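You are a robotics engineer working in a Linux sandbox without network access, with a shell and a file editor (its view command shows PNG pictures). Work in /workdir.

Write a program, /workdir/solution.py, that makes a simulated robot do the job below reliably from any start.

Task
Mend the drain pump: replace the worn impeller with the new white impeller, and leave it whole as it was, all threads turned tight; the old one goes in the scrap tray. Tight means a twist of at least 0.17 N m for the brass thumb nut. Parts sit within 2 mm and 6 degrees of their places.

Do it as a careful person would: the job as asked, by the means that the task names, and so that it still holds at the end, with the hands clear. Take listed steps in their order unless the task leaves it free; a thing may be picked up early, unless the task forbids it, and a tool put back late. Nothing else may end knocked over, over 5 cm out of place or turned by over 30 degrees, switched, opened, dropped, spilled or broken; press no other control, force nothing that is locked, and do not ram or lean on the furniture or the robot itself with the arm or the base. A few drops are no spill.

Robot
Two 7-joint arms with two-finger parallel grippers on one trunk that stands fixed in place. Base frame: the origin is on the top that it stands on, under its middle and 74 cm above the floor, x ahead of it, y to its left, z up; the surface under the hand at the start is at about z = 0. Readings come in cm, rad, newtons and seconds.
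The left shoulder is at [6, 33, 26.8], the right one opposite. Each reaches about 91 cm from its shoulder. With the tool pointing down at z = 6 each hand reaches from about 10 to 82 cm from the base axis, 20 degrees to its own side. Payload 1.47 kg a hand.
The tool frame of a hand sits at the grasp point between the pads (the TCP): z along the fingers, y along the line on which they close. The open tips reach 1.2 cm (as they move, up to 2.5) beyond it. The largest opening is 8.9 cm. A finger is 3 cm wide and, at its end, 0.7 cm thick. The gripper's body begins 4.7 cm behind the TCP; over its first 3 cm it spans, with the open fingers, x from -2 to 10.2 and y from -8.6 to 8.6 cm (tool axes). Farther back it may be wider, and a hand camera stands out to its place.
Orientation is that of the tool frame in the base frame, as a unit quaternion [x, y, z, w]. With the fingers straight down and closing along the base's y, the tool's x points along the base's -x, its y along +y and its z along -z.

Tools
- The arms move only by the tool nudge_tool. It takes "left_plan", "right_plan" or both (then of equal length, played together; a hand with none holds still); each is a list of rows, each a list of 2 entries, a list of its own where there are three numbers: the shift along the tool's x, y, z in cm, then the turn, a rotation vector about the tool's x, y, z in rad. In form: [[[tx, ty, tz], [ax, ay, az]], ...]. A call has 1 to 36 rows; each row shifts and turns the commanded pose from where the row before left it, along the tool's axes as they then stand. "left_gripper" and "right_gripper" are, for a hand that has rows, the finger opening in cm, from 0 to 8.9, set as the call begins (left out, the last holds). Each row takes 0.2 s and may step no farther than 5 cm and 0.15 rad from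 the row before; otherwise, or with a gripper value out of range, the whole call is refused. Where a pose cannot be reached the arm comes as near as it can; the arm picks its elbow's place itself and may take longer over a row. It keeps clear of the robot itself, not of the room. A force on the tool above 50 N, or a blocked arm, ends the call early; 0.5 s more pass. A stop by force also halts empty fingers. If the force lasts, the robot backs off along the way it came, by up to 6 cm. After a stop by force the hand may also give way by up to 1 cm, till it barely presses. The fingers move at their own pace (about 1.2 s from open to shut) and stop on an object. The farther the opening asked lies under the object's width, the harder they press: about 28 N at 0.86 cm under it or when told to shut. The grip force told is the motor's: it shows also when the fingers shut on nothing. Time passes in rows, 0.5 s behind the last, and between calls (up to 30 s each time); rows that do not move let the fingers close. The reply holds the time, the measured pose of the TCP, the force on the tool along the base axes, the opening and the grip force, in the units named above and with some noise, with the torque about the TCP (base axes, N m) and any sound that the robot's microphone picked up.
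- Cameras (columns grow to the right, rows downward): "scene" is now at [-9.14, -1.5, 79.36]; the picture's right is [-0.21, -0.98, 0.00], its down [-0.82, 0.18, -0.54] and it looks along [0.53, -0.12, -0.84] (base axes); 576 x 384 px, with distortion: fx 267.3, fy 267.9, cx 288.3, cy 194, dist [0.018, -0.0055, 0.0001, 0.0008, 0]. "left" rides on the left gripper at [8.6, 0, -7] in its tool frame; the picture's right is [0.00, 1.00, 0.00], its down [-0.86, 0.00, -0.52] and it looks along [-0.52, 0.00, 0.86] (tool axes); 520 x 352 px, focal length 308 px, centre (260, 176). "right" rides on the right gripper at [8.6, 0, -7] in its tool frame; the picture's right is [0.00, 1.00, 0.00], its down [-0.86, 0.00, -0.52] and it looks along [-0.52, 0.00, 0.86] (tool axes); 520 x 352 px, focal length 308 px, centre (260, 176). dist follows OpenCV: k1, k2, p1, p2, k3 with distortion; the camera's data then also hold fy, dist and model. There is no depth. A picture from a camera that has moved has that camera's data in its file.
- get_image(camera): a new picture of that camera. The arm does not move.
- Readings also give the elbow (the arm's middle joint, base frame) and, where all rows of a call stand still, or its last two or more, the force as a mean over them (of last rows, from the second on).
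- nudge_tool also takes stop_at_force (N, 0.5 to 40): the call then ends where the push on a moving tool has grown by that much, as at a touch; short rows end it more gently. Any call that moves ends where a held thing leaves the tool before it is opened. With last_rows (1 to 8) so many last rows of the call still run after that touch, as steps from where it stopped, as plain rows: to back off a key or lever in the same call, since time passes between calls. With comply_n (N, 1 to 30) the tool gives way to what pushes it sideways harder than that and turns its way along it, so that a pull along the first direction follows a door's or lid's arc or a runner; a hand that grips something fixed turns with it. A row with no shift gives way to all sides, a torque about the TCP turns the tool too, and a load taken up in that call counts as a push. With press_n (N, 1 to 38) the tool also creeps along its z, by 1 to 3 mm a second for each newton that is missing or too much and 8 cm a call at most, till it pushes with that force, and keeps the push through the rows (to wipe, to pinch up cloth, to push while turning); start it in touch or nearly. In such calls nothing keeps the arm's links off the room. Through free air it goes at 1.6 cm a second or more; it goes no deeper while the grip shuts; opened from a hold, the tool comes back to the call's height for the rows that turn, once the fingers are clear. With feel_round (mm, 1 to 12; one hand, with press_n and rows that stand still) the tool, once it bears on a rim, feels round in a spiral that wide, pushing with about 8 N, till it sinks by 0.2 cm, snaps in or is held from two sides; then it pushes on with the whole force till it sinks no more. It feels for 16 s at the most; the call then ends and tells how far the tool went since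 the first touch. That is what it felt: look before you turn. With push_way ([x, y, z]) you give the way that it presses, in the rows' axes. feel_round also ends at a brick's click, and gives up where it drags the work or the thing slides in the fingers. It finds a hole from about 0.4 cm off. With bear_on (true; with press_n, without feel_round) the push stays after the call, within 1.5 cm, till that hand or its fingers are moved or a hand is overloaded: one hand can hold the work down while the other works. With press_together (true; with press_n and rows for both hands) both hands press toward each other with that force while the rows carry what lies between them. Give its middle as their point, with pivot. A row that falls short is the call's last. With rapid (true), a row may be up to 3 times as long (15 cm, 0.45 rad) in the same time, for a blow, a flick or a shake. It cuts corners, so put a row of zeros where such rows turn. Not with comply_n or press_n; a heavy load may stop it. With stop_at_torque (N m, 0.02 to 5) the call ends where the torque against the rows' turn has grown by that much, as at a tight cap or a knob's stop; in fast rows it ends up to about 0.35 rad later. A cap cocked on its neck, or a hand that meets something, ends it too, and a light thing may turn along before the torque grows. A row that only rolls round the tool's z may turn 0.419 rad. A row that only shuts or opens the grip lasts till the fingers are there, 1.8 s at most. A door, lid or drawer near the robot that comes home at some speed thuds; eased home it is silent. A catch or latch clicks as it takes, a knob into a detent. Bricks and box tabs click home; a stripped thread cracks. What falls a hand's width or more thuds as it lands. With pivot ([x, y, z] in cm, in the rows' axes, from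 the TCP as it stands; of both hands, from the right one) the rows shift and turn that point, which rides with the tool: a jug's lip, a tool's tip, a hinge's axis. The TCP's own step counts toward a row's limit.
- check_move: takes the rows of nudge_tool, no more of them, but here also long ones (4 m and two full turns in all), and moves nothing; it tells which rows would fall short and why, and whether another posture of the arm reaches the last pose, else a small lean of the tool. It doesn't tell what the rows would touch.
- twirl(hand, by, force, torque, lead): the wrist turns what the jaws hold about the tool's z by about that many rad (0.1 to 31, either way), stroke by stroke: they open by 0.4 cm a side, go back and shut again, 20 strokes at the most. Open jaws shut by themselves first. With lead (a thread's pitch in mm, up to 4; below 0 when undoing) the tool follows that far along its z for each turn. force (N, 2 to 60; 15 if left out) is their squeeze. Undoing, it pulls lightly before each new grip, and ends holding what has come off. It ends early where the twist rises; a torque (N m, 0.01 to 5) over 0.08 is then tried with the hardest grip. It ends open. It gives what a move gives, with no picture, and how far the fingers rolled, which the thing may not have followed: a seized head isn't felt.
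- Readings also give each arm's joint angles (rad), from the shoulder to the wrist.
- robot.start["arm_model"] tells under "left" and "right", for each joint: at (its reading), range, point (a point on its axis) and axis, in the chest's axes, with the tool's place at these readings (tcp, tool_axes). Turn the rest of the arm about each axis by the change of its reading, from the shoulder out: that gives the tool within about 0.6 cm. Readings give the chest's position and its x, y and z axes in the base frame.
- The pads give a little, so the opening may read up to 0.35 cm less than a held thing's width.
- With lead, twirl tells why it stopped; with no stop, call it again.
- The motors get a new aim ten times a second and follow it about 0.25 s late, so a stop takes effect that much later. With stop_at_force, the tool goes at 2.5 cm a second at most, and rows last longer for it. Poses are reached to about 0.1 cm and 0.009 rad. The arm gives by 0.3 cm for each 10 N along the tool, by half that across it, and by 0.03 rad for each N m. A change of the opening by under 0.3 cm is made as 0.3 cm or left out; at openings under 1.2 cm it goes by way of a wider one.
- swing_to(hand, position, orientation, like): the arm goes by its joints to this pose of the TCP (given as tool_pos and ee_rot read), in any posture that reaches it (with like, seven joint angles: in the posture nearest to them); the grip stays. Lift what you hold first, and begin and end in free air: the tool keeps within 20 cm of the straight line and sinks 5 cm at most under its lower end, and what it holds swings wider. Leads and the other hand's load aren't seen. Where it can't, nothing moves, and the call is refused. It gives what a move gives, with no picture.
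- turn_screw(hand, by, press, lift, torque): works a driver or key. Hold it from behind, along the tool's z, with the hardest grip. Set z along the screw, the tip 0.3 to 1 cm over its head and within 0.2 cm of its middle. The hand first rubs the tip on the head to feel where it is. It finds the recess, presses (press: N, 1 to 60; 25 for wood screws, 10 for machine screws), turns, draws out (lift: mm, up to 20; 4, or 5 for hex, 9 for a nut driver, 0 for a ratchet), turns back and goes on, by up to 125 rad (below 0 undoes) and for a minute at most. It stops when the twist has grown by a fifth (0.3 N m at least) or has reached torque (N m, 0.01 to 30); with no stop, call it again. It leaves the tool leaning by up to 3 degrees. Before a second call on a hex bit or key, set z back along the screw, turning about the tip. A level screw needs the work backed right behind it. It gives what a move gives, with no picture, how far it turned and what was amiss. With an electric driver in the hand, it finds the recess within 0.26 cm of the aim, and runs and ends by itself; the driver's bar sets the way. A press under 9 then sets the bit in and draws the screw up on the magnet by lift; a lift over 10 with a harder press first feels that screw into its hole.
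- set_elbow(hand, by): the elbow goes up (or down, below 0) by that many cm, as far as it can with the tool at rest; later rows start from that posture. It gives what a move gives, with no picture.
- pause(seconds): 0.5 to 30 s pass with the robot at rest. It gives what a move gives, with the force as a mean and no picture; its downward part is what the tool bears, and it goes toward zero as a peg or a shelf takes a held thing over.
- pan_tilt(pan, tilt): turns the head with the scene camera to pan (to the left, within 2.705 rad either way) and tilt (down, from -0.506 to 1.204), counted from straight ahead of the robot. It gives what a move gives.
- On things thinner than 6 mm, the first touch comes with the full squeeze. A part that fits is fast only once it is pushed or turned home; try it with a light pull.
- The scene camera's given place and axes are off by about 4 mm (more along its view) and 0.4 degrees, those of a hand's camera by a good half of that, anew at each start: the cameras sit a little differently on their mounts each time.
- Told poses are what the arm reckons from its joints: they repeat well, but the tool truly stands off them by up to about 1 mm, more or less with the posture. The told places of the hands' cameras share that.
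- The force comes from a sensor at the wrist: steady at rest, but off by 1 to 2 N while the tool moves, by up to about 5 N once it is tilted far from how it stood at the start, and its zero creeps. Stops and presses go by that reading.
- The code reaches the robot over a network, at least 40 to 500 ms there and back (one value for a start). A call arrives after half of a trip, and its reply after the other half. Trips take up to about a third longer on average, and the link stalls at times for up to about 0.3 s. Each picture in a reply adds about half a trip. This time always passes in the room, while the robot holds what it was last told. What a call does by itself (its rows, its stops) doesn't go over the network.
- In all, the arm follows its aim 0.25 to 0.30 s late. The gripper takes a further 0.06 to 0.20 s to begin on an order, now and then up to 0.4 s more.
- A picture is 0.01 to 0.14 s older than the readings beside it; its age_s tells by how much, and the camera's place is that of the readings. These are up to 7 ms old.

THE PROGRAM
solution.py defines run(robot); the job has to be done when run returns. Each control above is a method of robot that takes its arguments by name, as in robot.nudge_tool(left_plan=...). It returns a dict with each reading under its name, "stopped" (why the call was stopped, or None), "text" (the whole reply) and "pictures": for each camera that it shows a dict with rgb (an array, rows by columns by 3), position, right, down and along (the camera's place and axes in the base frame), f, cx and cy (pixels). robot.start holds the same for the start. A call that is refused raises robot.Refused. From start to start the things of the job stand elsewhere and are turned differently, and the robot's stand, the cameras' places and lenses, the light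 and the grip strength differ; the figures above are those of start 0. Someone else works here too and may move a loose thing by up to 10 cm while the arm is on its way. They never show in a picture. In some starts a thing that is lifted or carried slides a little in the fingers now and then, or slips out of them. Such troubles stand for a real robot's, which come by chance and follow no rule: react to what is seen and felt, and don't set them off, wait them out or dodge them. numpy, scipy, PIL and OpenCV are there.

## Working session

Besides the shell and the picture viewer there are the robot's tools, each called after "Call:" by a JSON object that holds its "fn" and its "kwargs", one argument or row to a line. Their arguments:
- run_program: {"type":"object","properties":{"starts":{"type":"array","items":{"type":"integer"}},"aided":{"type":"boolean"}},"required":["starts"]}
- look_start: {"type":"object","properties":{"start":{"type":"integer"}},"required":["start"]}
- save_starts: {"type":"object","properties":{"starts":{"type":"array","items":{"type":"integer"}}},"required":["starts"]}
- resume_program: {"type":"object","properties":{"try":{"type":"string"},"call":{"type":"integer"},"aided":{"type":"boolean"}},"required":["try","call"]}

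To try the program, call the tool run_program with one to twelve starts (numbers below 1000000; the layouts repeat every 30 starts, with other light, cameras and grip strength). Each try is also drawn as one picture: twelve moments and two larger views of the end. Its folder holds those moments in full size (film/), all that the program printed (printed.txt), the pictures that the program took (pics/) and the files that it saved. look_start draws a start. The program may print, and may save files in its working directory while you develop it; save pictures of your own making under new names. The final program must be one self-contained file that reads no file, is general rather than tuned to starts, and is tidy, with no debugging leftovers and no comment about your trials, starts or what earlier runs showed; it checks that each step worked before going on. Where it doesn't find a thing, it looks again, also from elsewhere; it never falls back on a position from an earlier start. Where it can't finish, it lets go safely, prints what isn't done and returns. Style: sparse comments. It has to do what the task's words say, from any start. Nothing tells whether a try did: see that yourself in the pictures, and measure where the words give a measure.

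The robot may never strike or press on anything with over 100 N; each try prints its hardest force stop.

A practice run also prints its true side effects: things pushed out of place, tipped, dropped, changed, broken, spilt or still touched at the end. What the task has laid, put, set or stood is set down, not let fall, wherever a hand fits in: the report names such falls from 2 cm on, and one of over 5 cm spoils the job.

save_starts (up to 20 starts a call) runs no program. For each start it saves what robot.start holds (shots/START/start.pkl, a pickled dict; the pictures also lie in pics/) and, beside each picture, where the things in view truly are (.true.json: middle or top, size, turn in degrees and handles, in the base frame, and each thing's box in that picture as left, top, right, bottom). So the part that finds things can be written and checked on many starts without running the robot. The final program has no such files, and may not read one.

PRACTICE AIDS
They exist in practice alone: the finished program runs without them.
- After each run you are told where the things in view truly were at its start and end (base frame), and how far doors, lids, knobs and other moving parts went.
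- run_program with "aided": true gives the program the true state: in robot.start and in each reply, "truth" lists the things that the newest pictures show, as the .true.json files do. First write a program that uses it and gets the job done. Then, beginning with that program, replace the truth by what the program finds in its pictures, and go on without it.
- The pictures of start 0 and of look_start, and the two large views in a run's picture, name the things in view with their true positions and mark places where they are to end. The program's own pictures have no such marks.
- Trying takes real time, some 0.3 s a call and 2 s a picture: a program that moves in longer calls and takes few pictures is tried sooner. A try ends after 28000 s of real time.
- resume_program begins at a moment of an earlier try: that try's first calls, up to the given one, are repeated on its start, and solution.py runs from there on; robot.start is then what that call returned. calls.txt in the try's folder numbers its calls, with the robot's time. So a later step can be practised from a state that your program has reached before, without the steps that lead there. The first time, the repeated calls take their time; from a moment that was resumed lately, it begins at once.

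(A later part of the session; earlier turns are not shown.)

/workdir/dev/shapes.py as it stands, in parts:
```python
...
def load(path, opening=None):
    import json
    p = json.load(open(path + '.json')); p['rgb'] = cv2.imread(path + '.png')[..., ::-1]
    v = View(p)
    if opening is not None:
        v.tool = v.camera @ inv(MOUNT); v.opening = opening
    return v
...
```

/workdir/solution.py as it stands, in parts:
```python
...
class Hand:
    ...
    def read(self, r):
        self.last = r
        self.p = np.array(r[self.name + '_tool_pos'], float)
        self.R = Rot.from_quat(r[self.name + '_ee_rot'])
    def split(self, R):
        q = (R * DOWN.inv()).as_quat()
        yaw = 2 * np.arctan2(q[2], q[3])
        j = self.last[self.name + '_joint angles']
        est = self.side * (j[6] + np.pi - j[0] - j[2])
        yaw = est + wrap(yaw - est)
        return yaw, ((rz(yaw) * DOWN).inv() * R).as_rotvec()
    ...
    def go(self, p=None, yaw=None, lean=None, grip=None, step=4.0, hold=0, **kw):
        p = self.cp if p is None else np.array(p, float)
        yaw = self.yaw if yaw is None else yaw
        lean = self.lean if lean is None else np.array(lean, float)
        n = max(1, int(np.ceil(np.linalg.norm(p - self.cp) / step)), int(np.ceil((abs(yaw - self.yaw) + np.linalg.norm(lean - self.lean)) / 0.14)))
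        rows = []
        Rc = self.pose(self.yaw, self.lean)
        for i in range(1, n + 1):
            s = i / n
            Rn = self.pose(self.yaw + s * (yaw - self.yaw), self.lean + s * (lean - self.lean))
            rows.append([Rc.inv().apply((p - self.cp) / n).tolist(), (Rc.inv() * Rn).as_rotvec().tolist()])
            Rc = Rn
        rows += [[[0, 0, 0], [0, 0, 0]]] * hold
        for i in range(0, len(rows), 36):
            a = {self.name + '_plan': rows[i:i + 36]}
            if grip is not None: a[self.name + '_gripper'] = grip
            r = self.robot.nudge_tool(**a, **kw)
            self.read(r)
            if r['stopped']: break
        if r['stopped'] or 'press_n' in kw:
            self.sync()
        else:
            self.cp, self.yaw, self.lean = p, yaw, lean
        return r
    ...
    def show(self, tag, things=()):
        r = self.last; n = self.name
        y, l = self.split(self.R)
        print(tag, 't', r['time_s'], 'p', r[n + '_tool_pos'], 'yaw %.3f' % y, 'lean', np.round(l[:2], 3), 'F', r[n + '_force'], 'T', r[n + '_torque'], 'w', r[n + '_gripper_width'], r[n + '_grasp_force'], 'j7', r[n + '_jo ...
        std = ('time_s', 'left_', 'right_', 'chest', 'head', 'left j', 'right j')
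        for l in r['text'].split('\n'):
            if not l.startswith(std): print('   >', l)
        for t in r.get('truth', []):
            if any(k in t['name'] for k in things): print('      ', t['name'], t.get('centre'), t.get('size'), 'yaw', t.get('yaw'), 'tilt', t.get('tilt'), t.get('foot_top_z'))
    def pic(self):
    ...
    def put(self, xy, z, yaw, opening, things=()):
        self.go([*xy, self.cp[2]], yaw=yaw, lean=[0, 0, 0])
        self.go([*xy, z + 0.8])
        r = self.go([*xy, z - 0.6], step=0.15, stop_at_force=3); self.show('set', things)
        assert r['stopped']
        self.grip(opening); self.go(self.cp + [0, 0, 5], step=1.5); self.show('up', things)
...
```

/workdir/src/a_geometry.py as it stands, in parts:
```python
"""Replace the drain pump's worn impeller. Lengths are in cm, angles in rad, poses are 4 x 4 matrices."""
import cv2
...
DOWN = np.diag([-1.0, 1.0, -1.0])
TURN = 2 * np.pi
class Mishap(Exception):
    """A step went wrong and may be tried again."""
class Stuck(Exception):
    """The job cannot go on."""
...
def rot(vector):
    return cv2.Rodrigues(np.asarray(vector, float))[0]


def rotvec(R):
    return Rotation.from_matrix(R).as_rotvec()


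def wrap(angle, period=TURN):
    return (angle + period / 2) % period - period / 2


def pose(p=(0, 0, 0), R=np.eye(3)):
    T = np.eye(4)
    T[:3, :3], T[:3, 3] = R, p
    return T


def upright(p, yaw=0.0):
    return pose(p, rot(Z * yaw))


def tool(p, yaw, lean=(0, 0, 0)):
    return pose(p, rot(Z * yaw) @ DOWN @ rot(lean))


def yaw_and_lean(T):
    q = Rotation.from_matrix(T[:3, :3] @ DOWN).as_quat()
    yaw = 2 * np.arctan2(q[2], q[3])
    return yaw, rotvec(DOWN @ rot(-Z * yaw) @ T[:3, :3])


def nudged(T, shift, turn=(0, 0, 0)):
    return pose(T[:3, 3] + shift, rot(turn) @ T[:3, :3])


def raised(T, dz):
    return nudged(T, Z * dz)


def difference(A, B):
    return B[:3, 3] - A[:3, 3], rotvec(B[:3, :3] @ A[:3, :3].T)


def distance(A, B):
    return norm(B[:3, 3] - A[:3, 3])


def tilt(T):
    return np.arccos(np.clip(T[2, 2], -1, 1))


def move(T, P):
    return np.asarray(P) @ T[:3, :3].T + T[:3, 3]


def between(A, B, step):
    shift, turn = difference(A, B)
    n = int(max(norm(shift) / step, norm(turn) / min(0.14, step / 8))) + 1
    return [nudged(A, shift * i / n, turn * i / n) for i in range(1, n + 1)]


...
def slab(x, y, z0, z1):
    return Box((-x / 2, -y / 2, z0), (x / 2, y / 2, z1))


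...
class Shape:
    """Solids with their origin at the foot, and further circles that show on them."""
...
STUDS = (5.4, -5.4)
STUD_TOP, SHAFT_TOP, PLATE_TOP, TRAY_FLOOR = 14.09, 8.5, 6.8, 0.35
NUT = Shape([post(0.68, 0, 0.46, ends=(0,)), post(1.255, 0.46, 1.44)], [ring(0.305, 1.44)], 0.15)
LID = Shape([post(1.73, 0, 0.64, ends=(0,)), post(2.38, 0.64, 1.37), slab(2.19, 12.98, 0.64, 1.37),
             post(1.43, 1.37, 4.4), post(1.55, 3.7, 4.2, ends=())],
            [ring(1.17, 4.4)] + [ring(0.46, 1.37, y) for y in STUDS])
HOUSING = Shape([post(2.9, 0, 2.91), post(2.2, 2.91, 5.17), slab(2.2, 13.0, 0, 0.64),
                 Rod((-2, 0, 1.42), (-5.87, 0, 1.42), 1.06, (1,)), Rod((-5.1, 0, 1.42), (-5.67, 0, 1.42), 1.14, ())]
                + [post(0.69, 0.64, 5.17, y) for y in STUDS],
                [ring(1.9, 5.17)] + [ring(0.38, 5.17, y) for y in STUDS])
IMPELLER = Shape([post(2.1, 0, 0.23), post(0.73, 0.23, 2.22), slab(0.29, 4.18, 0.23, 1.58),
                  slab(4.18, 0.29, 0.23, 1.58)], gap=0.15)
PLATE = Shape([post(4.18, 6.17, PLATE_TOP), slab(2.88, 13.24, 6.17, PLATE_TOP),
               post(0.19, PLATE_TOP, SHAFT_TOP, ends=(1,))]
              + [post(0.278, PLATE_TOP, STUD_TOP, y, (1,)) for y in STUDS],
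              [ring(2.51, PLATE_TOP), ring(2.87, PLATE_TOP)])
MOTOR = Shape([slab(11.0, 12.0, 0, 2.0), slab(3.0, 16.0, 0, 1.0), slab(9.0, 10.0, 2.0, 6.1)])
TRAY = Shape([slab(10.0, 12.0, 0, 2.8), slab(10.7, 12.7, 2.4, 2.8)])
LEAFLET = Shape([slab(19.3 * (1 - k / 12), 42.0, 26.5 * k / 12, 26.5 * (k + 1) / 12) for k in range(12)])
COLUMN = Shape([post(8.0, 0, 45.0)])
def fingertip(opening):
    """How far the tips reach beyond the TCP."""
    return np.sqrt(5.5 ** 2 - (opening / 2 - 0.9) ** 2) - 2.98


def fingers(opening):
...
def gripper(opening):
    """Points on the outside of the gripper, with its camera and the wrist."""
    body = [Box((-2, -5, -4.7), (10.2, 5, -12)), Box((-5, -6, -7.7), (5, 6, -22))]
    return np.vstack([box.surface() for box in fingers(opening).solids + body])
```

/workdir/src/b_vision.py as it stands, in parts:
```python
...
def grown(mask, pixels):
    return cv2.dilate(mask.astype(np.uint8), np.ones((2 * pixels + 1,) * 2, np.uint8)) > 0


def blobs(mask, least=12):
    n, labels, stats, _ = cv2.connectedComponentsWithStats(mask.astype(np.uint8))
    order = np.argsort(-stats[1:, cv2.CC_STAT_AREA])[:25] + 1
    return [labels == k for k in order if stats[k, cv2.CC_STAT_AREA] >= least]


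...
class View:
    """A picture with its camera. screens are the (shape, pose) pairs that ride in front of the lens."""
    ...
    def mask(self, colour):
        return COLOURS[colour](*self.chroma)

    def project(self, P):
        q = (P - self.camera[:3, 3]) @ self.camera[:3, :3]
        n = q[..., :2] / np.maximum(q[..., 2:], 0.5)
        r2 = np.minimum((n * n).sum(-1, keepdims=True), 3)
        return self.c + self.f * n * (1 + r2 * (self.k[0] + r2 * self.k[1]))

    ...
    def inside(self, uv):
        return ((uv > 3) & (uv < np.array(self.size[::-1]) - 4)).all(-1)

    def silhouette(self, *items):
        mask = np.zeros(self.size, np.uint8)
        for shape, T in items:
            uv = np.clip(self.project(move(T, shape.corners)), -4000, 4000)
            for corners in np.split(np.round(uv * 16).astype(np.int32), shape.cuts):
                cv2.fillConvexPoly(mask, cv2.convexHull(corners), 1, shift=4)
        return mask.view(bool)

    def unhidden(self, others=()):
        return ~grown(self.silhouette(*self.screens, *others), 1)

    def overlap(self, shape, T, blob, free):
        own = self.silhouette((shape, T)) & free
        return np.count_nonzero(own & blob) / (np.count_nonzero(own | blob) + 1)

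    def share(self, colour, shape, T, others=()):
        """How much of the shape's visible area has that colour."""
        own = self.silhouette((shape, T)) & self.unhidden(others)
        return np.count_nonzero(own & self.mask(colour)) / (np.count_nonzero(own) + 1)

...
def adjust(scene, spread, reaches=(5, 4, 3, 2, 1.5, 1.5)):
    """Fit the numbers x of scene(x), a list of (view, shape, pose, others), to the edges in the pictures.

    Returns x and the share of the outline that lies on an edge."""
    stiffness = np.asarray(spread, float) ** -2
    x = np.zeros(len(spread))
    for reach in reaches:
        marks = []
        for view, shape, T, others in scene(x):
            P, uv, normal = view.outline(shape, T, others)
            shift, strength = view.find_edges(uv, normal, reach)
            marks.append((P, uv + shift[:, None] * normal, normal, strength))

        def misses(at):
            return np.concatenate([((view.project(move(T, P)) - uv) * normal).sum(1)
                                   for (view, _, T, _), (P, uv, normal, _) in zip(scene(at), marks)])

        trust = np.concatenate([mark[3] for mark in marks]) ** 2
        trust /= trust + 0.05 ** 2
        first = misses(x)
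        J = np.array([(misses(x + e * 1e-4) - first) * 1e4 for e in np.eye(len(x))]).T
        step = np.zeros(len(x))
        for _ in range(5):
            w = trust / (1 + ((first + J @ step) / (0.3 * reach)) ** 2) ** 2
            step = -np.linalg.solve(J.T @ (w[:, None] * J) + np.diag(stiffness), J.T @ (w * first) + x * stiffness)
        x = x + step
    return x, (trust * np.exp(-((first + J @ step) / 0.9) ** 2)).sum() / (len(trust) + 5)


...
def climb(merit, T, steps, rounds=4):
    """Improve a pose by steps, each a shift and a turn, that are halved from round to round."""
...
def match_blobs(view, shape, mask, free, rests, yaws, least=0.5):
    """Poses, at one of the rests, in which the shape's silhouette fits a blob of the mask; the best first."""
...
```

View /workdir/v/a.png

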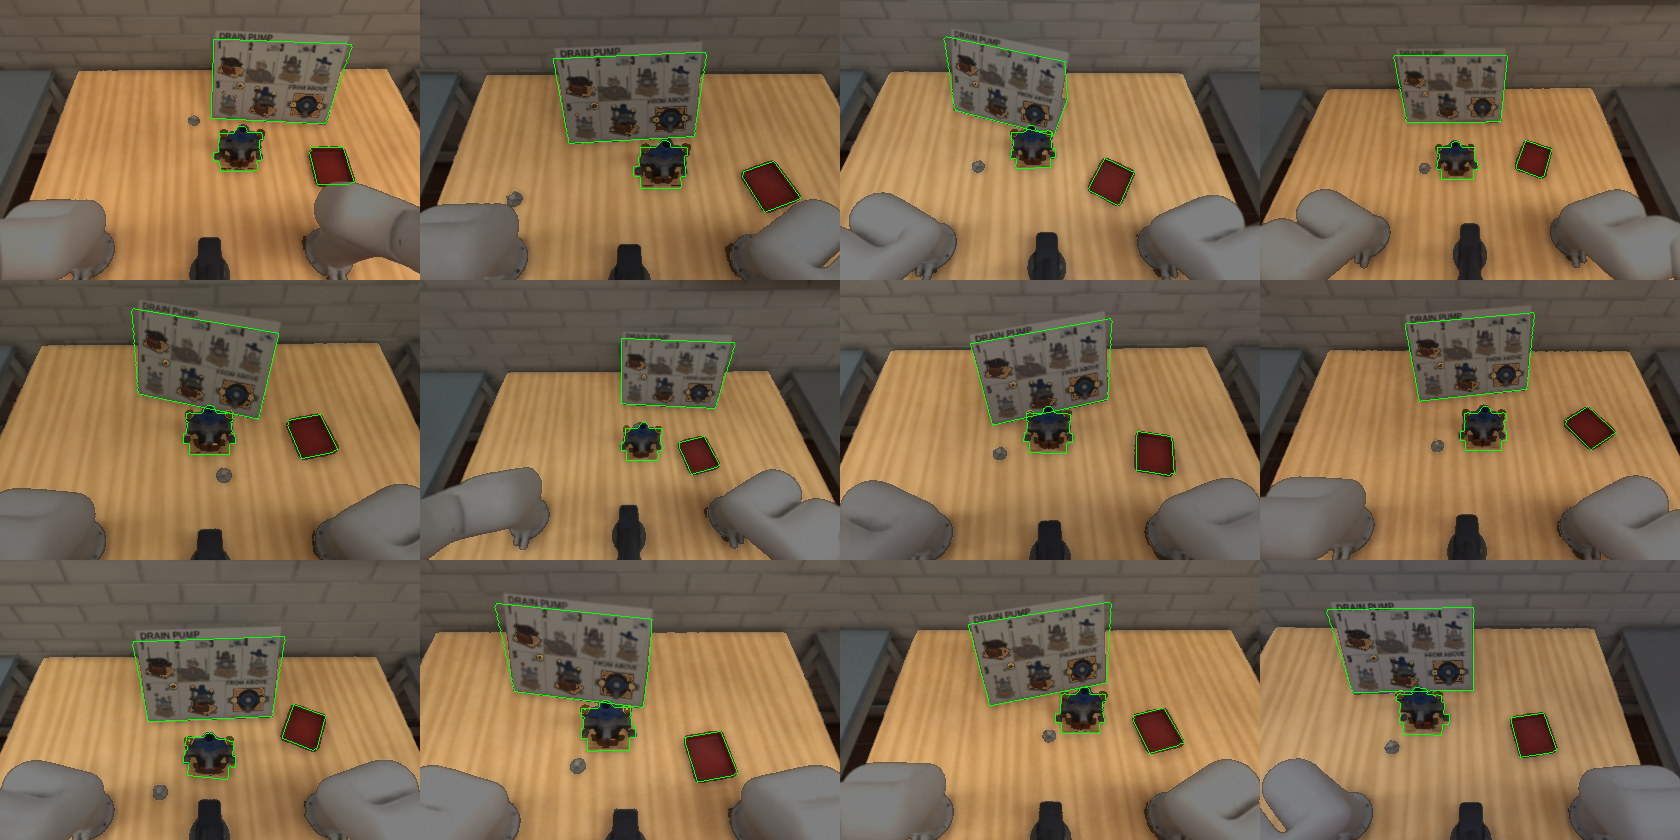

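```bash
cd /workdir; cat > src/c_hand.py <<'E'

# Things and the room

class Thing:
    def __init__(self, name, shape, place=None):
        self.name, self.shape, self.pose, self.seated = name, shape, place, False


class Part(Thing):
    """A part of the pump. It is gripped across width, with the TCP at reach above its foot.

    seat is its place in the pump's frame; it looks the same again after a turn by period."""

    def __init__(self, name, shape, colour, seat, width, reach, period, seated=True):
        super().__init__(name, shape)
        self.colour, self.seat, self.width, self.reach, self.period = colour, pose(seat), width, reach, period
        self.opening, self.seated = width + 1.2, seated

    def grips(self, T):
        turns = 8 if self.shape is NUT else 4
        return [T @ tool(Z * self.reach, TURN * k / turns) for k in range(turns)]


class Room:
    """A map of heights over the table, widened and raised by margins."""
    CELL, CORNER, SIZE = 0.5, np.array([-30.0, -100.0]), (400, 280)

    def __init__(self, items, around, above):
        self.top = np.zeros(self.SIZE, np.float32)
        solids = [move(T, solid.corners) for shape, T in items for solid in shape.solids]
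        for P in sorted(solids, key=lambda P: P[:, 2].max()):
            cv2.fillConvexPoly(self.top, cv2.convexHull(self.cells(P)), float(P[:, 2].max() + above))
        n = 2 * int(round(around / self.CELL)) + 1
        self.top = cv2.dilate(self.top, cv2.getStructuringElement(cv2.MORPH_ELLIPSE, (n, n)))

    def cells(self, P):
        cells = np.round((P[:, :2] - self.CORNER) / self.CELL)
        return np.clip(cells, 0, np.array(self.SIZE[::-1]) - 1).astype(np.int32)

    def clearance(self, P, floor=0.0):
        column, row = self.cells(P).T
        return (P[:, 2] - np.maximum(self.top[row, column], floor)).min()


# An arm

class Hand:
    """aim is the pose last commanded, pose the one measured; held is the load's pose in the tool frame."""

    def __init__(self, robot, name):
        self.robot, self.name = robot, name
        self.side = 1 if name == 'left' else -1
        self.base = np.array([6.0, 33.0 * self.side])
        self.mount = self.pump = self.load = self.held = None
        self.read(robot.start)
        self.resync()

    def read(self, reply):
        self.pose = pose(reply[self.name + '_tool_pos'], Rotation.from_quat(reply[self.name + '_ee_rot']).as_matrix())
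        self.width = reply[self.name + '_gripper_width']
        self.force = np.array(reply[self.name + '_force'])
        self.joints = reply[self.name + '_joint angles']

    def resync(self):
        self.aim, self.samples = self.pose, 0

    def call(self, control, **arguments):
        reply = getattr(self.robot, control)(**arguments)
        self.read(reply)
        stopped = reply['stopped'] or ''
        if stopped or control != 'nudge_tool' or 'press_n' in arguments:
            self.resync()
        if self.load and ('left the tool' in stopped or self.width < 0.3):
            part, self.load = self.load, None
            part.pose = self.pose @ self.held
            self.resync()
            raise Mishap(f'the {part.name} slipped out of the fingers')
        return stopped

    def rows(self, path):
        steps = [inv(A) @ B for A, B in zip([self.aim, *path], path)]
        return [[step[:3, 3].tolist(), rotvec(step[:3, :3]).tolist()] for step in steps]

    def follow(self, path, opening=None, **options):
        if opening is not None:
            options[self.name + '_gripper'] = float(opening)
        for first in range(0, len(path), 36):
            piece = path[first:first + 36]
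            rows, self.aim = self.rows(piece), piece[-1]
            stopped = self.call('nudge_tool', **{self.name + '_plan': rows}, **options)
            if stopped:
                return stopped
        return ''

    def glide(self, path, opening=None):
        """Follow a path through free air. Its end shows where the commanded pose truly stands."""
        stopped = self.follow(path, opening)
        shift, turn = difference(self.aim, self.pose)
        if stopped or norm(shift) > 2.5 or norm(turn) > 0.2:
            self.resync()
            raise Mishap(f'the {self.name} arm did not get to its goal')
        self.samples = min(self.samples + 1, 5) if norm(shift) < 0.2 else 1
        self.aim = nudged(self.aim, shift / self.samples, turn / self.samples)

    def go(self, T, step=2.0, opening=None):
        self.glide(between(self.aim, T, step), opening)

    def touch(self, T, force, step=0.4):
        """Move towards T and tell whether a push of that force ended the move."""
        return bool(self.follow(between(self.aim, T, step), stop_at_force=force))

    def press(self, force, seconds, **options):
        self.follow([self.aim] * int(seconds / 0.2), press_n=force, **options)

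    def grip(self, opening):
        self.follow([self.aim], opening)

    def release(self):
        part, self.load = self.load, None
        part.pose = self.pose @ self.held
        self.grip(part.opening)

    def look(self):
        view = View(self.robot.get_image(camera=self.name)['pictures'][self.name])
        if self.mount is None:
            self.mount = inv(self.pose) @ view.camera
        view.tool, view.camera = self.pose, self.pose @ self.mount
        view.screens = [(fingers(self.width), self.pose)]
        return view

    def bulk(self, opening=None):
        """Points on the gripper and its load, in the tool frame."""
        points = gripper(max(self.width, opening or 0))
        if self.load:
            edges = self.load.shape.edges(Z * -50)[0][::4]
            points = np.vstack([points, move(self.held, np.vstack([edges, self.load.shape.corners]))])
        return points

    def polar(self, T):
        dx, dy = T[:2, 3] - self.base
        return np.hypot(dx, dy), np.arctan2(dy, dx)

    def roll(self, T):
        """The wrist's roll at that pose, counted from one end of its range."""
        return self.side * (yaw_and_lean(T)[0] - self.polar(T)[1]) % TURN

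    def strain(self, T):
        """0 for a pose that the arm takes with ease, 1 at the limits of its reach or wrist."""
        radius, roll = self.polar(T)[0], self.roll(T)
        return max(0, (30 - radius) / 10, (radius - 60) / 15, (0.9 - roll) / 0.6, (roll - 4.8) / 0.8)

    def route(self, T, room, floor, opening=None):
        """Up, round the arm's base and down to T, clear of the room and within the wrist's range."""
        yaw, lean = yaw_and_lean(self.aim)
        wound = self.side * (self.joints[6] + np.pi - self.joints[0] - self.joints[2])
        a = np.r_[self.polar(self.aim), self.aim[2, 3], wound + wrap(yaw - wound), lean]
        b = np.r_[self.polar(T), T[2, 3], self.polar(T)[1] + self.side * self.roll(T), yaw_and_lean(T)[1]]
        length = np.hypot(b[0] - a[0], max(a[0], b[0]) * (b[1] - a[1]))
        turn = abs(b[3] - a[3]) + norm(b[4:] - a[4:])
        n = int(max(np.hypot(length, b[2] - a[2]) / 3.0, turn / 0.13)) + 1

        def across():
            return [tool([*self.base + s[0] * np.array([np.cos(s[1]), np.sin(s[1])]), s[2]], s[3], s[4:])
                    for s in np.linspace(a, b, n + 1)]

        if length > 1.5 or turn > 0.3:
            bulk = self.bulk(opening)
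            height = max(A[2, 3] - room.clearance(move(A, bulk), floor) for A in across())
            a[2], b[2] = max(a[2], height), max(b[2], height)
        path = across()
        return between(self.aim, path[0], 3.0)[:-1] + path + between(path[-1], T, 3.0)

    def can_follow(self, path):
        coarse = [path[i] for i in np.unique(np.linspace(0, len(path) - 1, 30).astype(int))]
        reply = self.robot.check_move(**{self.name + '_plan': self.rows(coarse)})
        return reply['text'].startswith('every row is in reach')

E
cat > src/d_job.py <<'E'

# The job

LEVEL = np.array([0.5, 0.5, 0.02, 0.002, 0.002, 0.15])
CLOSE = np.array([0.2, 0.2, 0.2, 0.04, 0.04, 0.1])
GOOD_FIT = 0.38


class Job:
    def __init__(self, robot):
        self.robot = robot
        self.hands = [Hand(robot, 'left'), Hand(robot, 'right')]
        self.hand = self.table = None
        self.nuts = [Part(f'{side} thumb nut', NUT, 'brass', (0, y, 12.8), 2.5, 2.8, 0)
                     for side, y in zip(('first', 'second'), STUDS)]
        self.lid = Part('lid', LID, 'blue', Z * 11.4, 3.05, 4.3, np.pi)
        self.housing = Part('housing', HOUSING, 'pale', Z * PLATE_TOP, 4.4, 6.0, TURN)
        self.worn = Part('worn impeller', IMPELLER, 'brown', Z * PLATE_TOP, 4.2, 2.62, np.pi / 2)
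        self.new = Part('white impeller', IMPELLER, 'pale', Z * PLATE_TOP, 4.2, 2.62, np.pi / 2, seated=False)
        self.parts = [*self.nuts, self.lid, self.housing, self.worn, self.new]
        self.plate, self.motor = Thing('pump', PLATE), Thing('motor', MOTOR)
        self.tray, self.leaflet = Thing('scrap tray', TRAY), Thing('leaflet', LEAFLET)
        self.columns = [Thing('robot', COLUMN, pose((x, y, 0))) for x, y in [(-2, 0), *(h.base for h in self.hands)]]
        self.things = [*self.parts, self.plate, self.motor, self.tray, self.leaflet, *self.columns]

    def steps(self):
        steps = [('find the pump and the white impeller', self.survey)]
        for part in (*self.nuts, self.lid, self.housing):
            steps.append((f'take off the {part.name}', lambda part=part: self.transfer(part, self.park)))
        steps.append(('put the worn impeller in the scrap tray', lambda: self.transfer(self.worn, self.scrap)))
        for part in (self.new, self.housing, self.lid, *self.nuts):
            steps.append((f'fit the {part.name}', lambda part=part: self.transfer(part, self.fit)))
        return steps

    # What is where

    def items(self, *leaving):
        held = [hand.load for hand in self.hands]
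        return [(t.shape, t.pose) for t in self.things if t.pose is not None and t not in (*leaving, *held)]

    def pump_parts(self):
        return [self.plate, self.motor, *(part for part in self.parts if part.seated)]

    def place_pump(self, T):
        self.plate.pose = self.motor.pose = T
        for part in self.parts:
            if part.seated:
                part.pose = T @ part.seat

    def pump_outlines(self, views):
        """The pump as it is now assembled, in the form that adjust takes."""
        shown = [t for t in self.pump_parts() if t is not self.motor and not (t is self.worn and self.housing.seated)]
        return [(view, t.shape, t.pose, [(o.shape, o.pose) for o in shown if o is not t])
                for view in views for t in shown]

    # Moving about

    def travel(self, T, opening=None, hand=None):
        hand = hand or self.hand
        hand.glide(hand.route(T, Room(self.items(), 3.0, 1.5), 6.0, opening), opening)

    def hover(self, T, opening=None):
        """Go to T, or as much above it as there is room."""
        gap = Room(self.items(), 2.0, 1.0).clearance(move(T, self.hand.bulk(opening)))
        self.travel(raised(T, max(0, -gap)), opening)

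    def stand_aside(self, hand):
        aside = tool((22, 64 * hand.side, 38), 2.2 * hand.side)
        if distance(hand.pose, aside) > 3:
            self.travel(aside, hand=hand)

    def use(self, hand):
        if hand is not self.hand:
            if self.hand:
                self.stand_aside(self.hand)
            self.hand = hand
        if hand.pump is None:
            self.calibrate()
        self.place_pump(hand.pump)

    def hands_for(self, *poses):
        """Both hands, the one first that reaches all the poses more easily."""
        def effort(hand):
            radii = np.array([hand.polar(T)[0] for T in poses])
            return max(0, 25 - radii.min(), radii.max() - 66) * 10 + (hand is not self.hand) * 20 + abs(radii[0] - 45)
        return sorted(self.hands, key=effort)

    def ranked(self, grips, opening, leaving, hand=None):
        """Of the tool poses, those that leave the gripper room, each with its cost."""
        hand = hand or self.hand
        rooms = [Room(self.items(*leaving), around, around / 2) for around in (0.5, 1.5, 3.0)]
        points, out = gripper(opening), []
        for T in grips:
            free = [room.clearance(move(T, points)) > -0.05 for room in rooms]
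            if free[0] and hand.strain(T) <= 1:
                out.append((3 * hand.strain(T) ** 2 + 2 * (not free[1]) + (not free[2])
                            + 0.15 * abs(hand.roll(T) - hand.roll(hand.aim)), T))
        return sorted(out, key=lambda entry: entry[0])

    # Finding things

    def overview(self, pan=0.0, tilt_down=1.0):
        for hand in self.hands:
            self.stand_aside(hand)
        self.robot.pan_tilt(pan=pan, tilt=tilt_down)
        return View(self.robot.get_image(camera='scene')['pictures']['scene'])

    def survey(self):
        for pan, tilt_down in ((0.0, 1.0), (0.35, 0.9), (-0.35, 0.9), (0.0, 1.2)):
            view = self.table = self.overview(pan, tilt_down)
            everywhere = np.ones(view.size, bool)
            lids = match_blobs(view, LID, view.mask('blue'), everywhere, [self.lid.seat], np.arange(8) * np.pi / 8, 0.35)
            for _, T in lids:
                if norm(T[:2, 3]) < 70 and self.find_pump(view, T @ inv(self.lid.seat)):
                    self.approach(self.new)
                    return
        raise Stuck('the pump was not found')

    def find_pump(self, view, T):
        """Take T as a guess at the pump's pose, note what stands around it, and check it from close by."""
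        self.place_pump(T)
        top = np.zeros(view.size, np.uint8)
        for wood in blobs(view.mask('wood'))[:1]:
            cv2.fillConvexPoly(top, cv2.convexHull(cv2.findNonZero(wood.astype(np.uint8))), 1)
        free = ~grown(top == 0, 2) & view.unhidden([(t.shape, t.pose) for t in self.pump_parts()])
        boards = match_blobs(view, LEAFLET, ~view.mask('wood'), free, [pose()], np.arange(-3, 4) * 0.2, 0.7)
        self.leaflet.pose = next((A for _, A in boards if A[0, 3] > 30), None)
        for thing in (self.tray, self.new):
            thing.pose = next(iter(self.sightings(view, thing)), None)
        try:
            self.use(self.hands_for(T)[0])
        except Mishap:
            return False
        return True

    def calibrate(self):
        """Fit the pump's pose and the camera's place on the hand to views from four sides."""
        hand, views = self.hand, []
        over = self.plate.pose[:3, 3] + Z * (23.0 if self.lid.seated else 21.0)
        rolls = np.array([0.6, 2.1, 3.6, 5.1])
        for roll in rolls if hand.roll(hand.aim) < np.pi else rolls[::-1]:
            self.hover(tool(over, hand.polar(pose(over))[1] + hand.side * roll), 7.0)
            views.append(hand.look())
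        guesses, mount, fits = [self.plate.pose], hand.mount, []
        if not any(other.pump is not None for other in self.hands):
            lids = [match_blobs(view, LID, view.mask('blue'), view.unhidden(), [self.lid.seat],
                                np.arange(8) * np.pi / 8, 0.35)[:1] for view in views]
            guesses = [T @ inv(self.lid.seat) @ upright(0 * Z, yaw)
                       for _, T in sorted(sum(lids, []), key=lambda f: -f[0])[:2] for yaw in (0, np.pi)]

        def scene(x, guess):
            self.place_pump(nudged(guess, x[:3], Z * x[3]))
            for view in views:
                view.camera = view.tool @ mount @ pose(x[4:7], rot(x[7:]))
            return self.pump_outlines(views)

        for guess in guesses:
            spread = [1, 1, 0.05, 0.1, 0.3, 0.3, 0.3, 0.008, 0.008, 0.008]
            x, score = adjust(lambda x: scene(x, guess), spread, (9, 7, 5, 4, 3, 2, 1.5, 1.5))
            fits.append((score, x, guess))
        score, x, guess = max(fits, key=lambda fit: fit[0], default=(0, None, None))
        if score < 0.45:
            raise Mishap('the pump was not seen where it was expected')
        scene(x, guess)
        hand.pump, hand.mount = self.plate.pose, mount @ pose(x[4:7], rot(x[7:]))

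    def sightings(self, view, thing):
        """Poses on the table in which the thing may be showing in that view."""
        colour, period = ('red', np.pi) if thing is self.tray else (thing.colour, thing.period)
        free = view.unhidden(self.items(thing, *self.columns))
        yaws = np.arange(0, period + 0.01, np.pi / 8)
        found = match_blobs(view, thing.shape, view.mask(colour), free, [pose()], yaws, 0.62)
        return [T for _, T in found if 0 < T[0, 3] < 78 and abs(T[1, 3]) < 60]

    def recognise(self, view, part):
        """The part's exact pose in a close view, or None."""
        others, fits = self.items(part, *self.columns), []
        guesses = [part.pose] if part.seated else self.sightings(view, part)[:4]
        for guess in guesses:
            T, score = refine([view], part.shape, guess, LEVEL, others)
            if score > GOOD_FIT and view.share(part.colour, part.shape, T, others) > 0.6:
                fits.append((score, T))
        if not fits:
            return None
        T = max(fits, key=lambda fit: fit[0])[1]
        if part.pose is not None and part.period < TURN:
            turn = rotvec(T[:3, :3].T @ part.pose[:3, :3])[2]
            T = T @ upright(0 * Z, turn - wrap(turn, part.period) if part.period else turn)
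        return T

    def guesses(self, thing):
        """Poses worth a close look: the last known one, then what ever wider views show."""
        last = thing.pose
        if last is not None:
            yield last
        centre = self.plate.pose if last is None else last
        for places in ([centre[:2, 3]], [(25, 25), (50, 25), (50, -25), (25, -25)]):
            for x, y in places:
                for roll in (0.9, 2.2, 3.5, 4.8):
                    spot = pose((x, y, 30))
                    self.use(self.hands_for(spot)[0])
                    radius, bearing = self.hand.polar(spot)
                    p = self.hand.base + np.clip(radius, 28, 62) * np.array([np.cos(bearing), np.sin(bearing)])
                    self.hover(tool([*p, 30], bearing + self.hand.side * roll), 7.0)
                    yield from self.sightings(self.hand.look(), thing)[:1]
            yield from self.sightings(self.overview(), thing)[:3]

    def choose_grip(self, part, T):
        """Switch to a hand that can grip the part at T and bring it to the pump; return the tool's pose."""
        goals = [self.plate.pose] + [self.tray.pose] * (part is self.worn and self.tray.pose is not None)
        for hand in self.hands_for(T, *goals):
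            options = []
            grips = part.grips(T)
            if part.seated and part.shape is IMPELLER:
                grips = self.clear_of_studs(grips)
            for cost, grip in self.ranked(grips, part.opening, self.pump_parts() if part.seated else [part], hand):
                seats = self.seatings(part, inv(grip) @ T, hand)
                crosswise = part in (self.lid, self.housing) and abs(grip[:3, 1] @ T[:3, 1]) < 0.5
                options.append((cost + 2 * crosswise + (seats[0][0] if seats else 20), grip))
            for _, grip in sorted(options, key=lambda option: option[0]):
                self.use(hand)
                if hand.can_follow(hand.route(grip, Room(self.items(), 3.0, 1.5), 6.0, part.opening)):
                    return grip
        raise Mishap(f'neither hand can get at the {part.name}')

    def clear_of_studs(self, grips):
        return [T for T in grips if abs(T[:3, 1] @ self.plate.pose[:3, 1]) < 0.5]

    def seatings(self, part, held, hand):
        """The tool poses that put the held part on its seat, with their costs."""
        turns = {NUT: 16, IMPELLER: 4}.get(part.shape, 1)
        seat = self.plate.pose @ part.seat
        options = [seat @ upright(0 * Z, TURN * k / turns) @ inv(held) for k in range(turns)]
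        if part.shape is IMPELLER:
            options = self.clear_of_studs(options)
        return self.ranked(options, part.opening, self.pump_parts(), hand)

    def approach(self, part):
        """Find the part and hover over it; return the tool's pose for gripping it."""
        for guess in self.guesses(part):
            for _ in range(3):
                grip = self.choose_grip(part, guess)
                self.hover(raised(grip, 6.0), part.opening)
                T = self.recognise(self.hand.look(), part)
                if T is None:
                    break
                part.pose = T
                shift, turn = difference(guess, T)
                if norm(shift) < 1.0 and (norm(turn) < 0.2 or part.shape is NUT):
                    return min(part.grips(T), key=lambda A: norm(difference(A, grip)[1]))
                guess = T
            part.seated = False
        raise Stuck(f'the {part.name} was not found')

    # Handling parts

    def transfer(self, part, put):
        for _ in range(6):
            try:
                if self.hand.load is not part:
                    self.fetch(part)
                put(part)
                return
            except Mishap as mishap:
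                print(f'Trying again: {mishap}.')
                self.back_off(part)
        raise Stuck(f'the {part.name} kept failing')

    def back_off(self, part):
        hand = self.hand
        if not hand.load:
            hand.grip(max(part.opening, hand.width))
        hand.touch(raised(hand.aim, 8.0), 15, 1.0)

    def fetch(self, part):
        grip = self.approach(part)
        hand = self.hand
        hand.go(raised(grip, 3.0))
        if hand.touch(grip, 6):
            raise Mishap(f'the fingers met something on the way down to the {part.name}')
        T = self.recognise(hand.look(), part)
        if T is None or distance(T, part.pose) > 0.3:
            raise Mishap(f'the {part.name} has moved')
        part.pose = T
        if part.seated and part.shape is NUT:
            self.unscrew(part, grip)
        else:
            hand.grip(0)
        if abs(hand.width - part.width) > 0.4:
            raise Mishap(f'the fingers missed the {part.name}')
        hand.load, hand.held = part, inv(hand.pose) @ part.pose
        hand.held[1, 3] = 0
        if part.seated:
            rise = (SHAFT_TOP if part.shape is IMPELLER else STUD_TOP) + 1.5 - part.pose[2, 3]
            if hand.touch(raised(hand.aim, rise), 40, 0.3):
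                hand.release()
                raise Mishap(f'the {part.name} does not come off')
            part.seated = False
        else:
            hand.go(raised(hand.aim, 4.0), 1.0)

    def unscrew(self, nut, grip):
        hand = self.hand
        rise = 0.0
        for _ in range(7):
            before = hand.pose[2, 3]
            stopped = hand.call('twirl', hand=hand.name, by=-31, force=25, lead=-1)
            rise += hand.pose[2, 3] - before
            if 'come off' in stopped:
                nut.pose = raised(nut.pose, rise)
                return
            hand.grip(nut.opening)
            hand.go(tool([*grip[:2, 3], hand.pose[2, 3]], yaw_and_lean(hand.pose)[0]))
        raise Mishap(f'the {nut.name} does not come off its thread')

    def check_hold(self):
        """Measure how the load lies in the fingers; tell whether it has slid since the last look."""
        hand, part = self.hand, self.hand.load
        view = hand.look()
        last = hand.pose @ hand.held
        x, y, z = hand.pose[:3, :3].T
        blob, free = view.mask(part.colour), view.unhidden()
        blob &= free & grown(view.silhouette((part.shape, last)), 35)
        steps = [(0.3 * x, 0 * Z), (0.3 * z, 0 * Z), (0 * Z, 0.1 * y), (0 * Z, 0.1 * z)]
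        guess = climb(lambda T: view.overlap(part.shape, T, blob, free), last, steps)[1]
        T, score = refine([view], part.shape, last, [0.1, 0.1, 0.03, 0.02, 0.02, 0.05])
        for start in (last, guess):
            other, merit = refine([view], part.shape, start, [0.4, 0.4, 0.4, 0.15, 0.15, 0.15])
            if merit > score + 0.04:
                T, score = other, merit
        if score < GOOD_FIT * 0.8:
            raise Mishap(f'the {part.name} cannot be made out in the fingers')
        hand.held = inv(hand.pose) @ T
        return view

    def free_spots(self, part):
        """Poses on bare table near the pump where the held part can be stood, the handiest first."""
        hand = self.hand
        pump = self.plate.pose[:2, 3]
        yaw = rotvec((hand.pose @ hand.held)[:3, :3])[2]
        spots = [upright((x, y, 0), yaw + turn) for x in np.arange(12, 60, 2.0) for y in np.arange(-44, 46, 2.0)
                 for turn in np.arange(4) * np.pi / 2 if np.hypot(*(pump - (x, y))) < 36]
        spots = [(norm(T[:2, 3] - pump) + 2 * abs(hand.roll(T @ inv(hand.held)) - hand.roll(hand.aim)), T)
                 for T in spots if hand.strain(T @ inv(hand.held)) < 0.3]
        wood, bulk = self.table.mask('wood'), hand.bulk(part.opening)
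        outline = part.shape.corners * [1, 1, 0]
        for spacing in (5.0, 3.0):
            around, apart = Room(self.items(), spacing * 0.6, 1.0), Room(self.items(), spacing, 1.0)
            for _, T in sorted(spots, key=lambda spot: spot[0]):
                uv = self.table.project(move(T, outline))
                if (apart.clearance(move(T, outline)) >= 0 and self.table.inside(uv).all()
                        and wood[tuple(uv.round().astype(int).T[::-1])].all()
                        and around.clearance(move(T @ inv(hand.held), bulk)) > -0.2):
                    yield T

    def park(self, part):
        hand, refused = self.hand, []
        self.check_hold()
        for T in self.free_spots(part):
            if any(distance(T, other) < 7 for other in refused):
                continue
            self.travel(raised(T @ inv(hand.held), 7.0))
            view = self.check_hold()
            room = Shape([slab(*(2 * abs(part.shape.corners[:, :2]).max(0) + 3), 0, 0.1)])
            hiding = [(part.shape, hand.pose @ hand.held), *self.items(*self.columns)]
            if view.share('wood', room, T, hiding) > 0.9:
                return self.set_down(part, T)
            refused.append(T)
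        raise Stuck(f'there is no room to put the {part.name} down')

    def set_down(self, part, T):
        hand = self.hand
        hand.go(raised(T @ inv(hand.held), 1.2))
        self.check_hold()
        touched = hand.touch(raised(T @ inv(hand.held), -0.7), 4, 0.2)
        if not touched or abs((hand.pose @ hand.held)[2, 3] - T[2, 3]) > 0.5:
            raise Mishap(f'the {part.name} did not meet the surface where it should')
        hand.release()
        hand.go(raised(hand.aim, 6.0), 1.0)
        others = self.items(part, self.tray, *self.columns)
        T, score = refine([hand.look()], part.shape, upright([*part.pose[:2, 3], T[2, 3]], rotvec(part.pose[:3, :3])[2]), LEVEL, others)
        if score < GOOD_FIT * 0.8:
            raise Mishap(f'the {part.name} does not stand where it was put')
        part.pose = T

    def scrap(self, part):
        hand = self.hand
        self.check_hold()
        for guess in self.guesses(self.tray):
            for _ in range(3):
                self.tray.pose = guess
                floors = [raised(guess, TRAY_FLOOR) @ upright(0 * Z, TURN * k / 8) for k in range(8)]
                options = self.ranked([T @ inv(hand.held) for T in floors], part.opening, [self.tray])
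                if not options:
                    raise Mishap('the tray is out of reach')
                self.hover(raised(options[0][1], 10.0))
                view = self.check_hold()
                view.screens.append((part.shape, hand.pose @ hand.held))
                seen = self.sightings(view, self.tray)
                if not seen:
                    break
                if distance(seen[0], guess) < 1.0:
                    return self.set_down(part, nudged(options[0][1], difference(guess, seen[0])[0]) @ hand.held)
                guess = seen[0]
        raise Stuck('the scrap tray was not found')

    def fit(self, part):
        hand = self.hand
        self.check_hold()
        options = self.seatings(part, hand.held, hand)
        if not options:
            self.park(part)
            raise Mishap(f'the {part.name} has to be gripped anew')
        seat = options[0][1] @ hand.held
        entry = (SHAFT_TOP if part.shape is IMPELLER else STUD_TOP) - seat[2, 3]
        started = {NUT: 0.8, IMPELLER: 1.25}.get(part.shape, 0.15)
        self.travel(raised(seat @ inv(hand.held), entry + 2.0))
        for offset in (0 * X, 0 * X, X, -X, Y, -Y):
            self.check_hold()
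            hand.go(raised(nudged(seat, 0.1 * offset) @ inv(hand.held), entry + 0.5), 1.0)
            hand.touch(raised(nudged(seat, 0.1 * offset) @ inv(hand.held), -0.4), 8, 0.25)
            if (hand.pose @ hand.held)[2, 3] - seat[2, 3] < started:
                break
            hand.touch(raised(hand.aim, seat[2, 3] + entry + 1.5 - (hand.pose @ hand.held)[2, 3]), 30)
        else:
            raise Mishap(f'the {part.name} does not go on')
        if part.shape is IMPELLER:
            hand.touch(raised(hand.aim, -1.5), 20, 0.2)
        hand.release()
        part.seated = True
        if part.shape is NUT:
            self.tighten(part)
        elif part.shape is IMPELLER:
            self.push_home(part)
        hand.touch(raised(hand.aim, 6.0), 15, 1.0)
        self.check_seat(part, seat)

    def push_home(self, part):
        hand = self.hand
        top = part.seat[2, 3] + part.shape.height + fingertip(0)
        over = tool([*self.plate.pose[:2, 3], top], yaw_and_lean(hand.aim)[0])
        hand.touch(raised(hand.aim, 5.0), 15, 1.0)
        hand.go(raised(over, 2.0), opening=0)
        hand.grip(0)
        hand.touch(raised(over, -0.5), 6, 0.2)
        hand.press(38, 3.0)
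        hand.go(raised(hand.aim, 3.0), 1.0)
        hand.grip(part.opening)

    def tighten(self, nut):
        hand = self.hand
        seat = self.plate.pose @ nut.seat

        def centre(z):
            hand.grip(nut.opening)
            hand.go(tool([*seat[:2, 3], z], yaw_and_lean(hand.pose)[0]), 1.0)

        centre(nut.pose[2, 3] + nut.reach)
        for _ in range(6):
            stopped = hand.call('twirl', hand=hand.name, by=31, force=15, lead=1, torque=0.3)
            centre(max(hand.pose[2, 3], seat[2, 3] + nut.reach - 0.05))
            if 'twist' in stopped or 'torque' in stopped:
                break
        for _ in range(5):
            bearing = hand.polar(seat)[1]
            start = tool(seat[:3, 3] + Z * nut.reach, bearing + hand.side * np.pi + 0.5)
            hand.glide(hand.route(start, Room([], 0, 0), 0))
            hand.grip(0)
            if abs(hand.width - nut.width) > 0.4:
                raise Mishap(f'the {nut.name} is not on its stud')
            turn = [nudged(hand.aim, 0 * Z, -Z * angle) for angle in np.arange(0.03, 1.0, 0.03)]
            stopped = hand.follow(turn, stop_at_torque=0.27)
            hand.grip(nut.opening)
            if 'torque' in stopped:
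                return
        raise Mishap(f'the {nut.name} does not get tight')

    def check_seat(self, part, seat):
        hand = self.hand
        part.pose = seat
        T, score = refine([hand.look()], part.shape, seat, CLOSE, self.items(part, self.motor, *self.columns))
        shift, turn = difference(seat, T)
        if score < GOOD_FIT or norm(shift) > 0.2:
            raise Mishap(f'the {part.name} is not on its seat')

    def withdraw(self):
        hand = self.hand
        if hand:
            if hand.load:
                self.park(hand.load)
            self.stand_aside(hand)


def run(robot):
    job = Job(robot)
    steps = job.steps()
    try:
        while steps:
            steps[0][1]()
            steps.pop(0)
    except (Stuck, Mishap, robot.Refused) as trouble:
        print(f'Stopped: {trouble}. Not done: {"; ".join(name for name, _ in steps)}.')
    try:
        job.withdraw()
    except (Stuck, Mishap, robot.Refused) as trouble:
        print(f'The arm could not withdraw: {trouble}.')
E
cat > src/z_debug.py <<'E'


# ---- development tracing ----
import time as _time, pickle as _pickle, traceback as _tb
_S = dict(n=0, truth={}, t=0, job=None)
def _f(a, d=2): return np.round(np.asarray(a, float), d).tolist()
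def _pose(T):
    if T is None: return None
    return f'{_f(T[:3,3])} yaw {np.degrees(np.arctan2(T[1,0],T[0,0])):.1f} tilt {np.degrees(tilt(T)):.1f}'
class _Robot:
    def __init__(self, r): self.r = r; self.start = r.start; self.Refused = r.Refused
    def __getattr__(self, name):
        def f(**kw):
            rep = getattr(self.r, name)(**kw); _S['n'] += 1
            if 'truth' in rep: _S['truth'] = rep['truth']
            h = kw.get('hand') or ('left' if 'left_plan' in kw else 'right' if 'right_plan' in kw else None)
            o = {k: v for k, v in kw.items() if 'plan' not in k and k != 'hand'}
            if name == 'check_move':
                if not rep['text'].startswith('every'): print(f"#{_S['n']} check_move {h}", rep['text'][:300].replace('\n', ' | '))
            elif h:
                T = pose(rep[h + '_tool_pos'], Rotation.from_quat(rep[h + '_ee_rot']).as_matrix()); y, l = yaw_and_lean(T)
                std = ('time_s', 'left_', 'right_', 'chest', 'head', 'left j', 'right j')
                extra = ' | '.join(x for x in rep['text'].split('\n') if x and not x.startswith(std))
                print(f"#{_S['n']} {name[:5]} {h[0]} n{len(kw.get(h + '_plan', []))} {o or ''} t{rep['time_s']:.0f} p{rep[h + '_tool_pos']} y{y:.2f} l{_f(l[:2])} F{rep[h + '_force']} w{rep[h + '_gripper_width']} g{rep[h + '_grasp_force']} j7 {rep[h + '_joint angles'][6]} {extra[:400]}")
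            else: print(f"#{_S['n']} {name} {o}")
            return rep
        return f
_NAMES = {'thumb': 'nut', 'lid': 'lid', 'housing': 'housing', 'worn': 'worn', 'white': 'white', 'tray': 'tray'}
def _true(name):
    key = next((v for k, v in _NAMES.items() if k in name), '?')
    return [(t['centre'], t.get('yaw'), t.get('tilt'), t.get('foot_top_z')) for t in _S['truth'] if key in t['name'] and 'centre' in t]
_refine = refine
def refine(views, shape, T, spread, others=()):
    A, s = _refine(views, shape, T, spread, others)
    print(f'     refine {s:.2f} {_pose(A)} moved {_f(difference(T, A)[0])}')
    return A, s
_adjust = adjust
def adjust(scene, spread, *a):
    x, s = _adjust(scene, spread, *a)
    if len(x) > 6: print('     adjust %.2f' % s, _f(x, 3))
    return x, s
def _trace(name):
    g = getattr(Job, name)
    def f(self, *a, **k):
        _S['job'] = self
        part = next((p for p in a if isinstance(p, Thing)), None)
        if name not in ('check_hold', 'recognise', 'sightings'): print(f'== {name} {part.name if part else ""}')
        try: r = g(self, *a, **k)
        except Mishap as e:
            if not getattr(e, 'shown', 0): print(f'!! {name}: {e}', _true(part.name) if part else ''); e.shown = 1
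            raise
        if name == 'check_hold':
            h = self.hand; print('   held', _f(h.held[:3, 3]), _f(rotvec(DOWN @ h.held[:3, :3]), 3), _pose(h.pose @ h.held), _true(h.load.name))
        if name == 'recognise': print('   recognised', part.name, _pose(r), _true(part.name))
        if name == 'sightings': print('   sightings', part.name, [_pose(T) for T in r[:3]])
        if name in ('set_down', 'check_seat'): print('   now', _pose(part.pose), _true(part.name))
        return r
    setattr(Job, name, f)
for _n in 'survey calibrate sightings recognise approach fetch unscrew check_hold park set_down scrap fit push_home tighten check_seat withdraw'.split(): _trace(_n)
_run = run
def run(robot):
    import io, contextlib
    buf = io.StringIO(); t0 = _time.process_time()
    try:
        with contextlib.redirect_stdout(buf): _run(_Robot(robot))
    except Exception:
        buf.write(_tb.format_exc()); print(_tb.format_exc()[-900:])
    text = buf.getvalue(); open('trace.txt', 'w').write(text)
    for l in text.split('\n'):
        if l.startswith(('Trying', 'Stopped', 'The arm')): print(l[:200])
    print('cpu %.0f' % (_time.process_time() - t0))
E
cat > build.sh <<'E'
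#!/bin/sh
cd /workdir; cat src/a_geometry.py src/b_vision.py src/c_hand.py src/d_job.py > solution.py
[ "$1" = clean ] || cat src/z_debug.py >> solution.py
python -m py_compile solution.py && wc -l solution.py
E
chmod +x build.sh; ./build.sh
```

```text
1181 solution.py
```

Call:
{"fn": "run_program", "kwargs": {
  "starts": [1],
  "aided": true
}}

```text
start 1: the program ran to its end; ended at 194 s after 78 calls; force stops 0; side effects: none; picture: runs/020_start1/film.png
truly, at the start (base frame, cm): white impeller middle [23.6, 12.8, 1.2], turned 99.0 degrees; pump housing middle [35.3, -5.0, 9.4], turned -90.0 degrees; inlet lid middle [36.8, -5.0, 13.6], turned -90.0 degrees; brass thumb nut middle [36.8, 0.4, 13.5], turned -90.0 degrees; brass thumb nut middle [36.8, -10.4, 13.5], turned -90.0 degrees; scrap tray inside top [35.7, -38.3, 0.3], turned -57.0 degrees; scrap tray middle [35.7, -38.3, 1.4], turned -57.0 degrees; leaflet middle [66.6, 6.5, 13.3], turned -89.0 degrees
truly, at the end (base frame, cm): white impeller middle [23.6, 12.8, 1.2], turned 99.0 degrees; pump housing middle [35.3, -5.0, 9.4], turned -90.0 degrees; inlet lid middle [36.8, -5.0, 13.6], turned -90.0 degrees; brass thumb nut middle [36.8, 0.4, 13.5], turned -90.0 degrees; brass thumb nut middle [36.8, -10.4, 13.5], turned -90.0 degrees; scrap tray inside top [35.7, -38.3, 0.3], turned -57.0 degrees
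Stopped: the pump was not found. Not done: find the pump and the white impeller; take off the first thumb nut; take off the second thumb nut; take off the lid; take off the housing; put the worn impel
cpu 17
```

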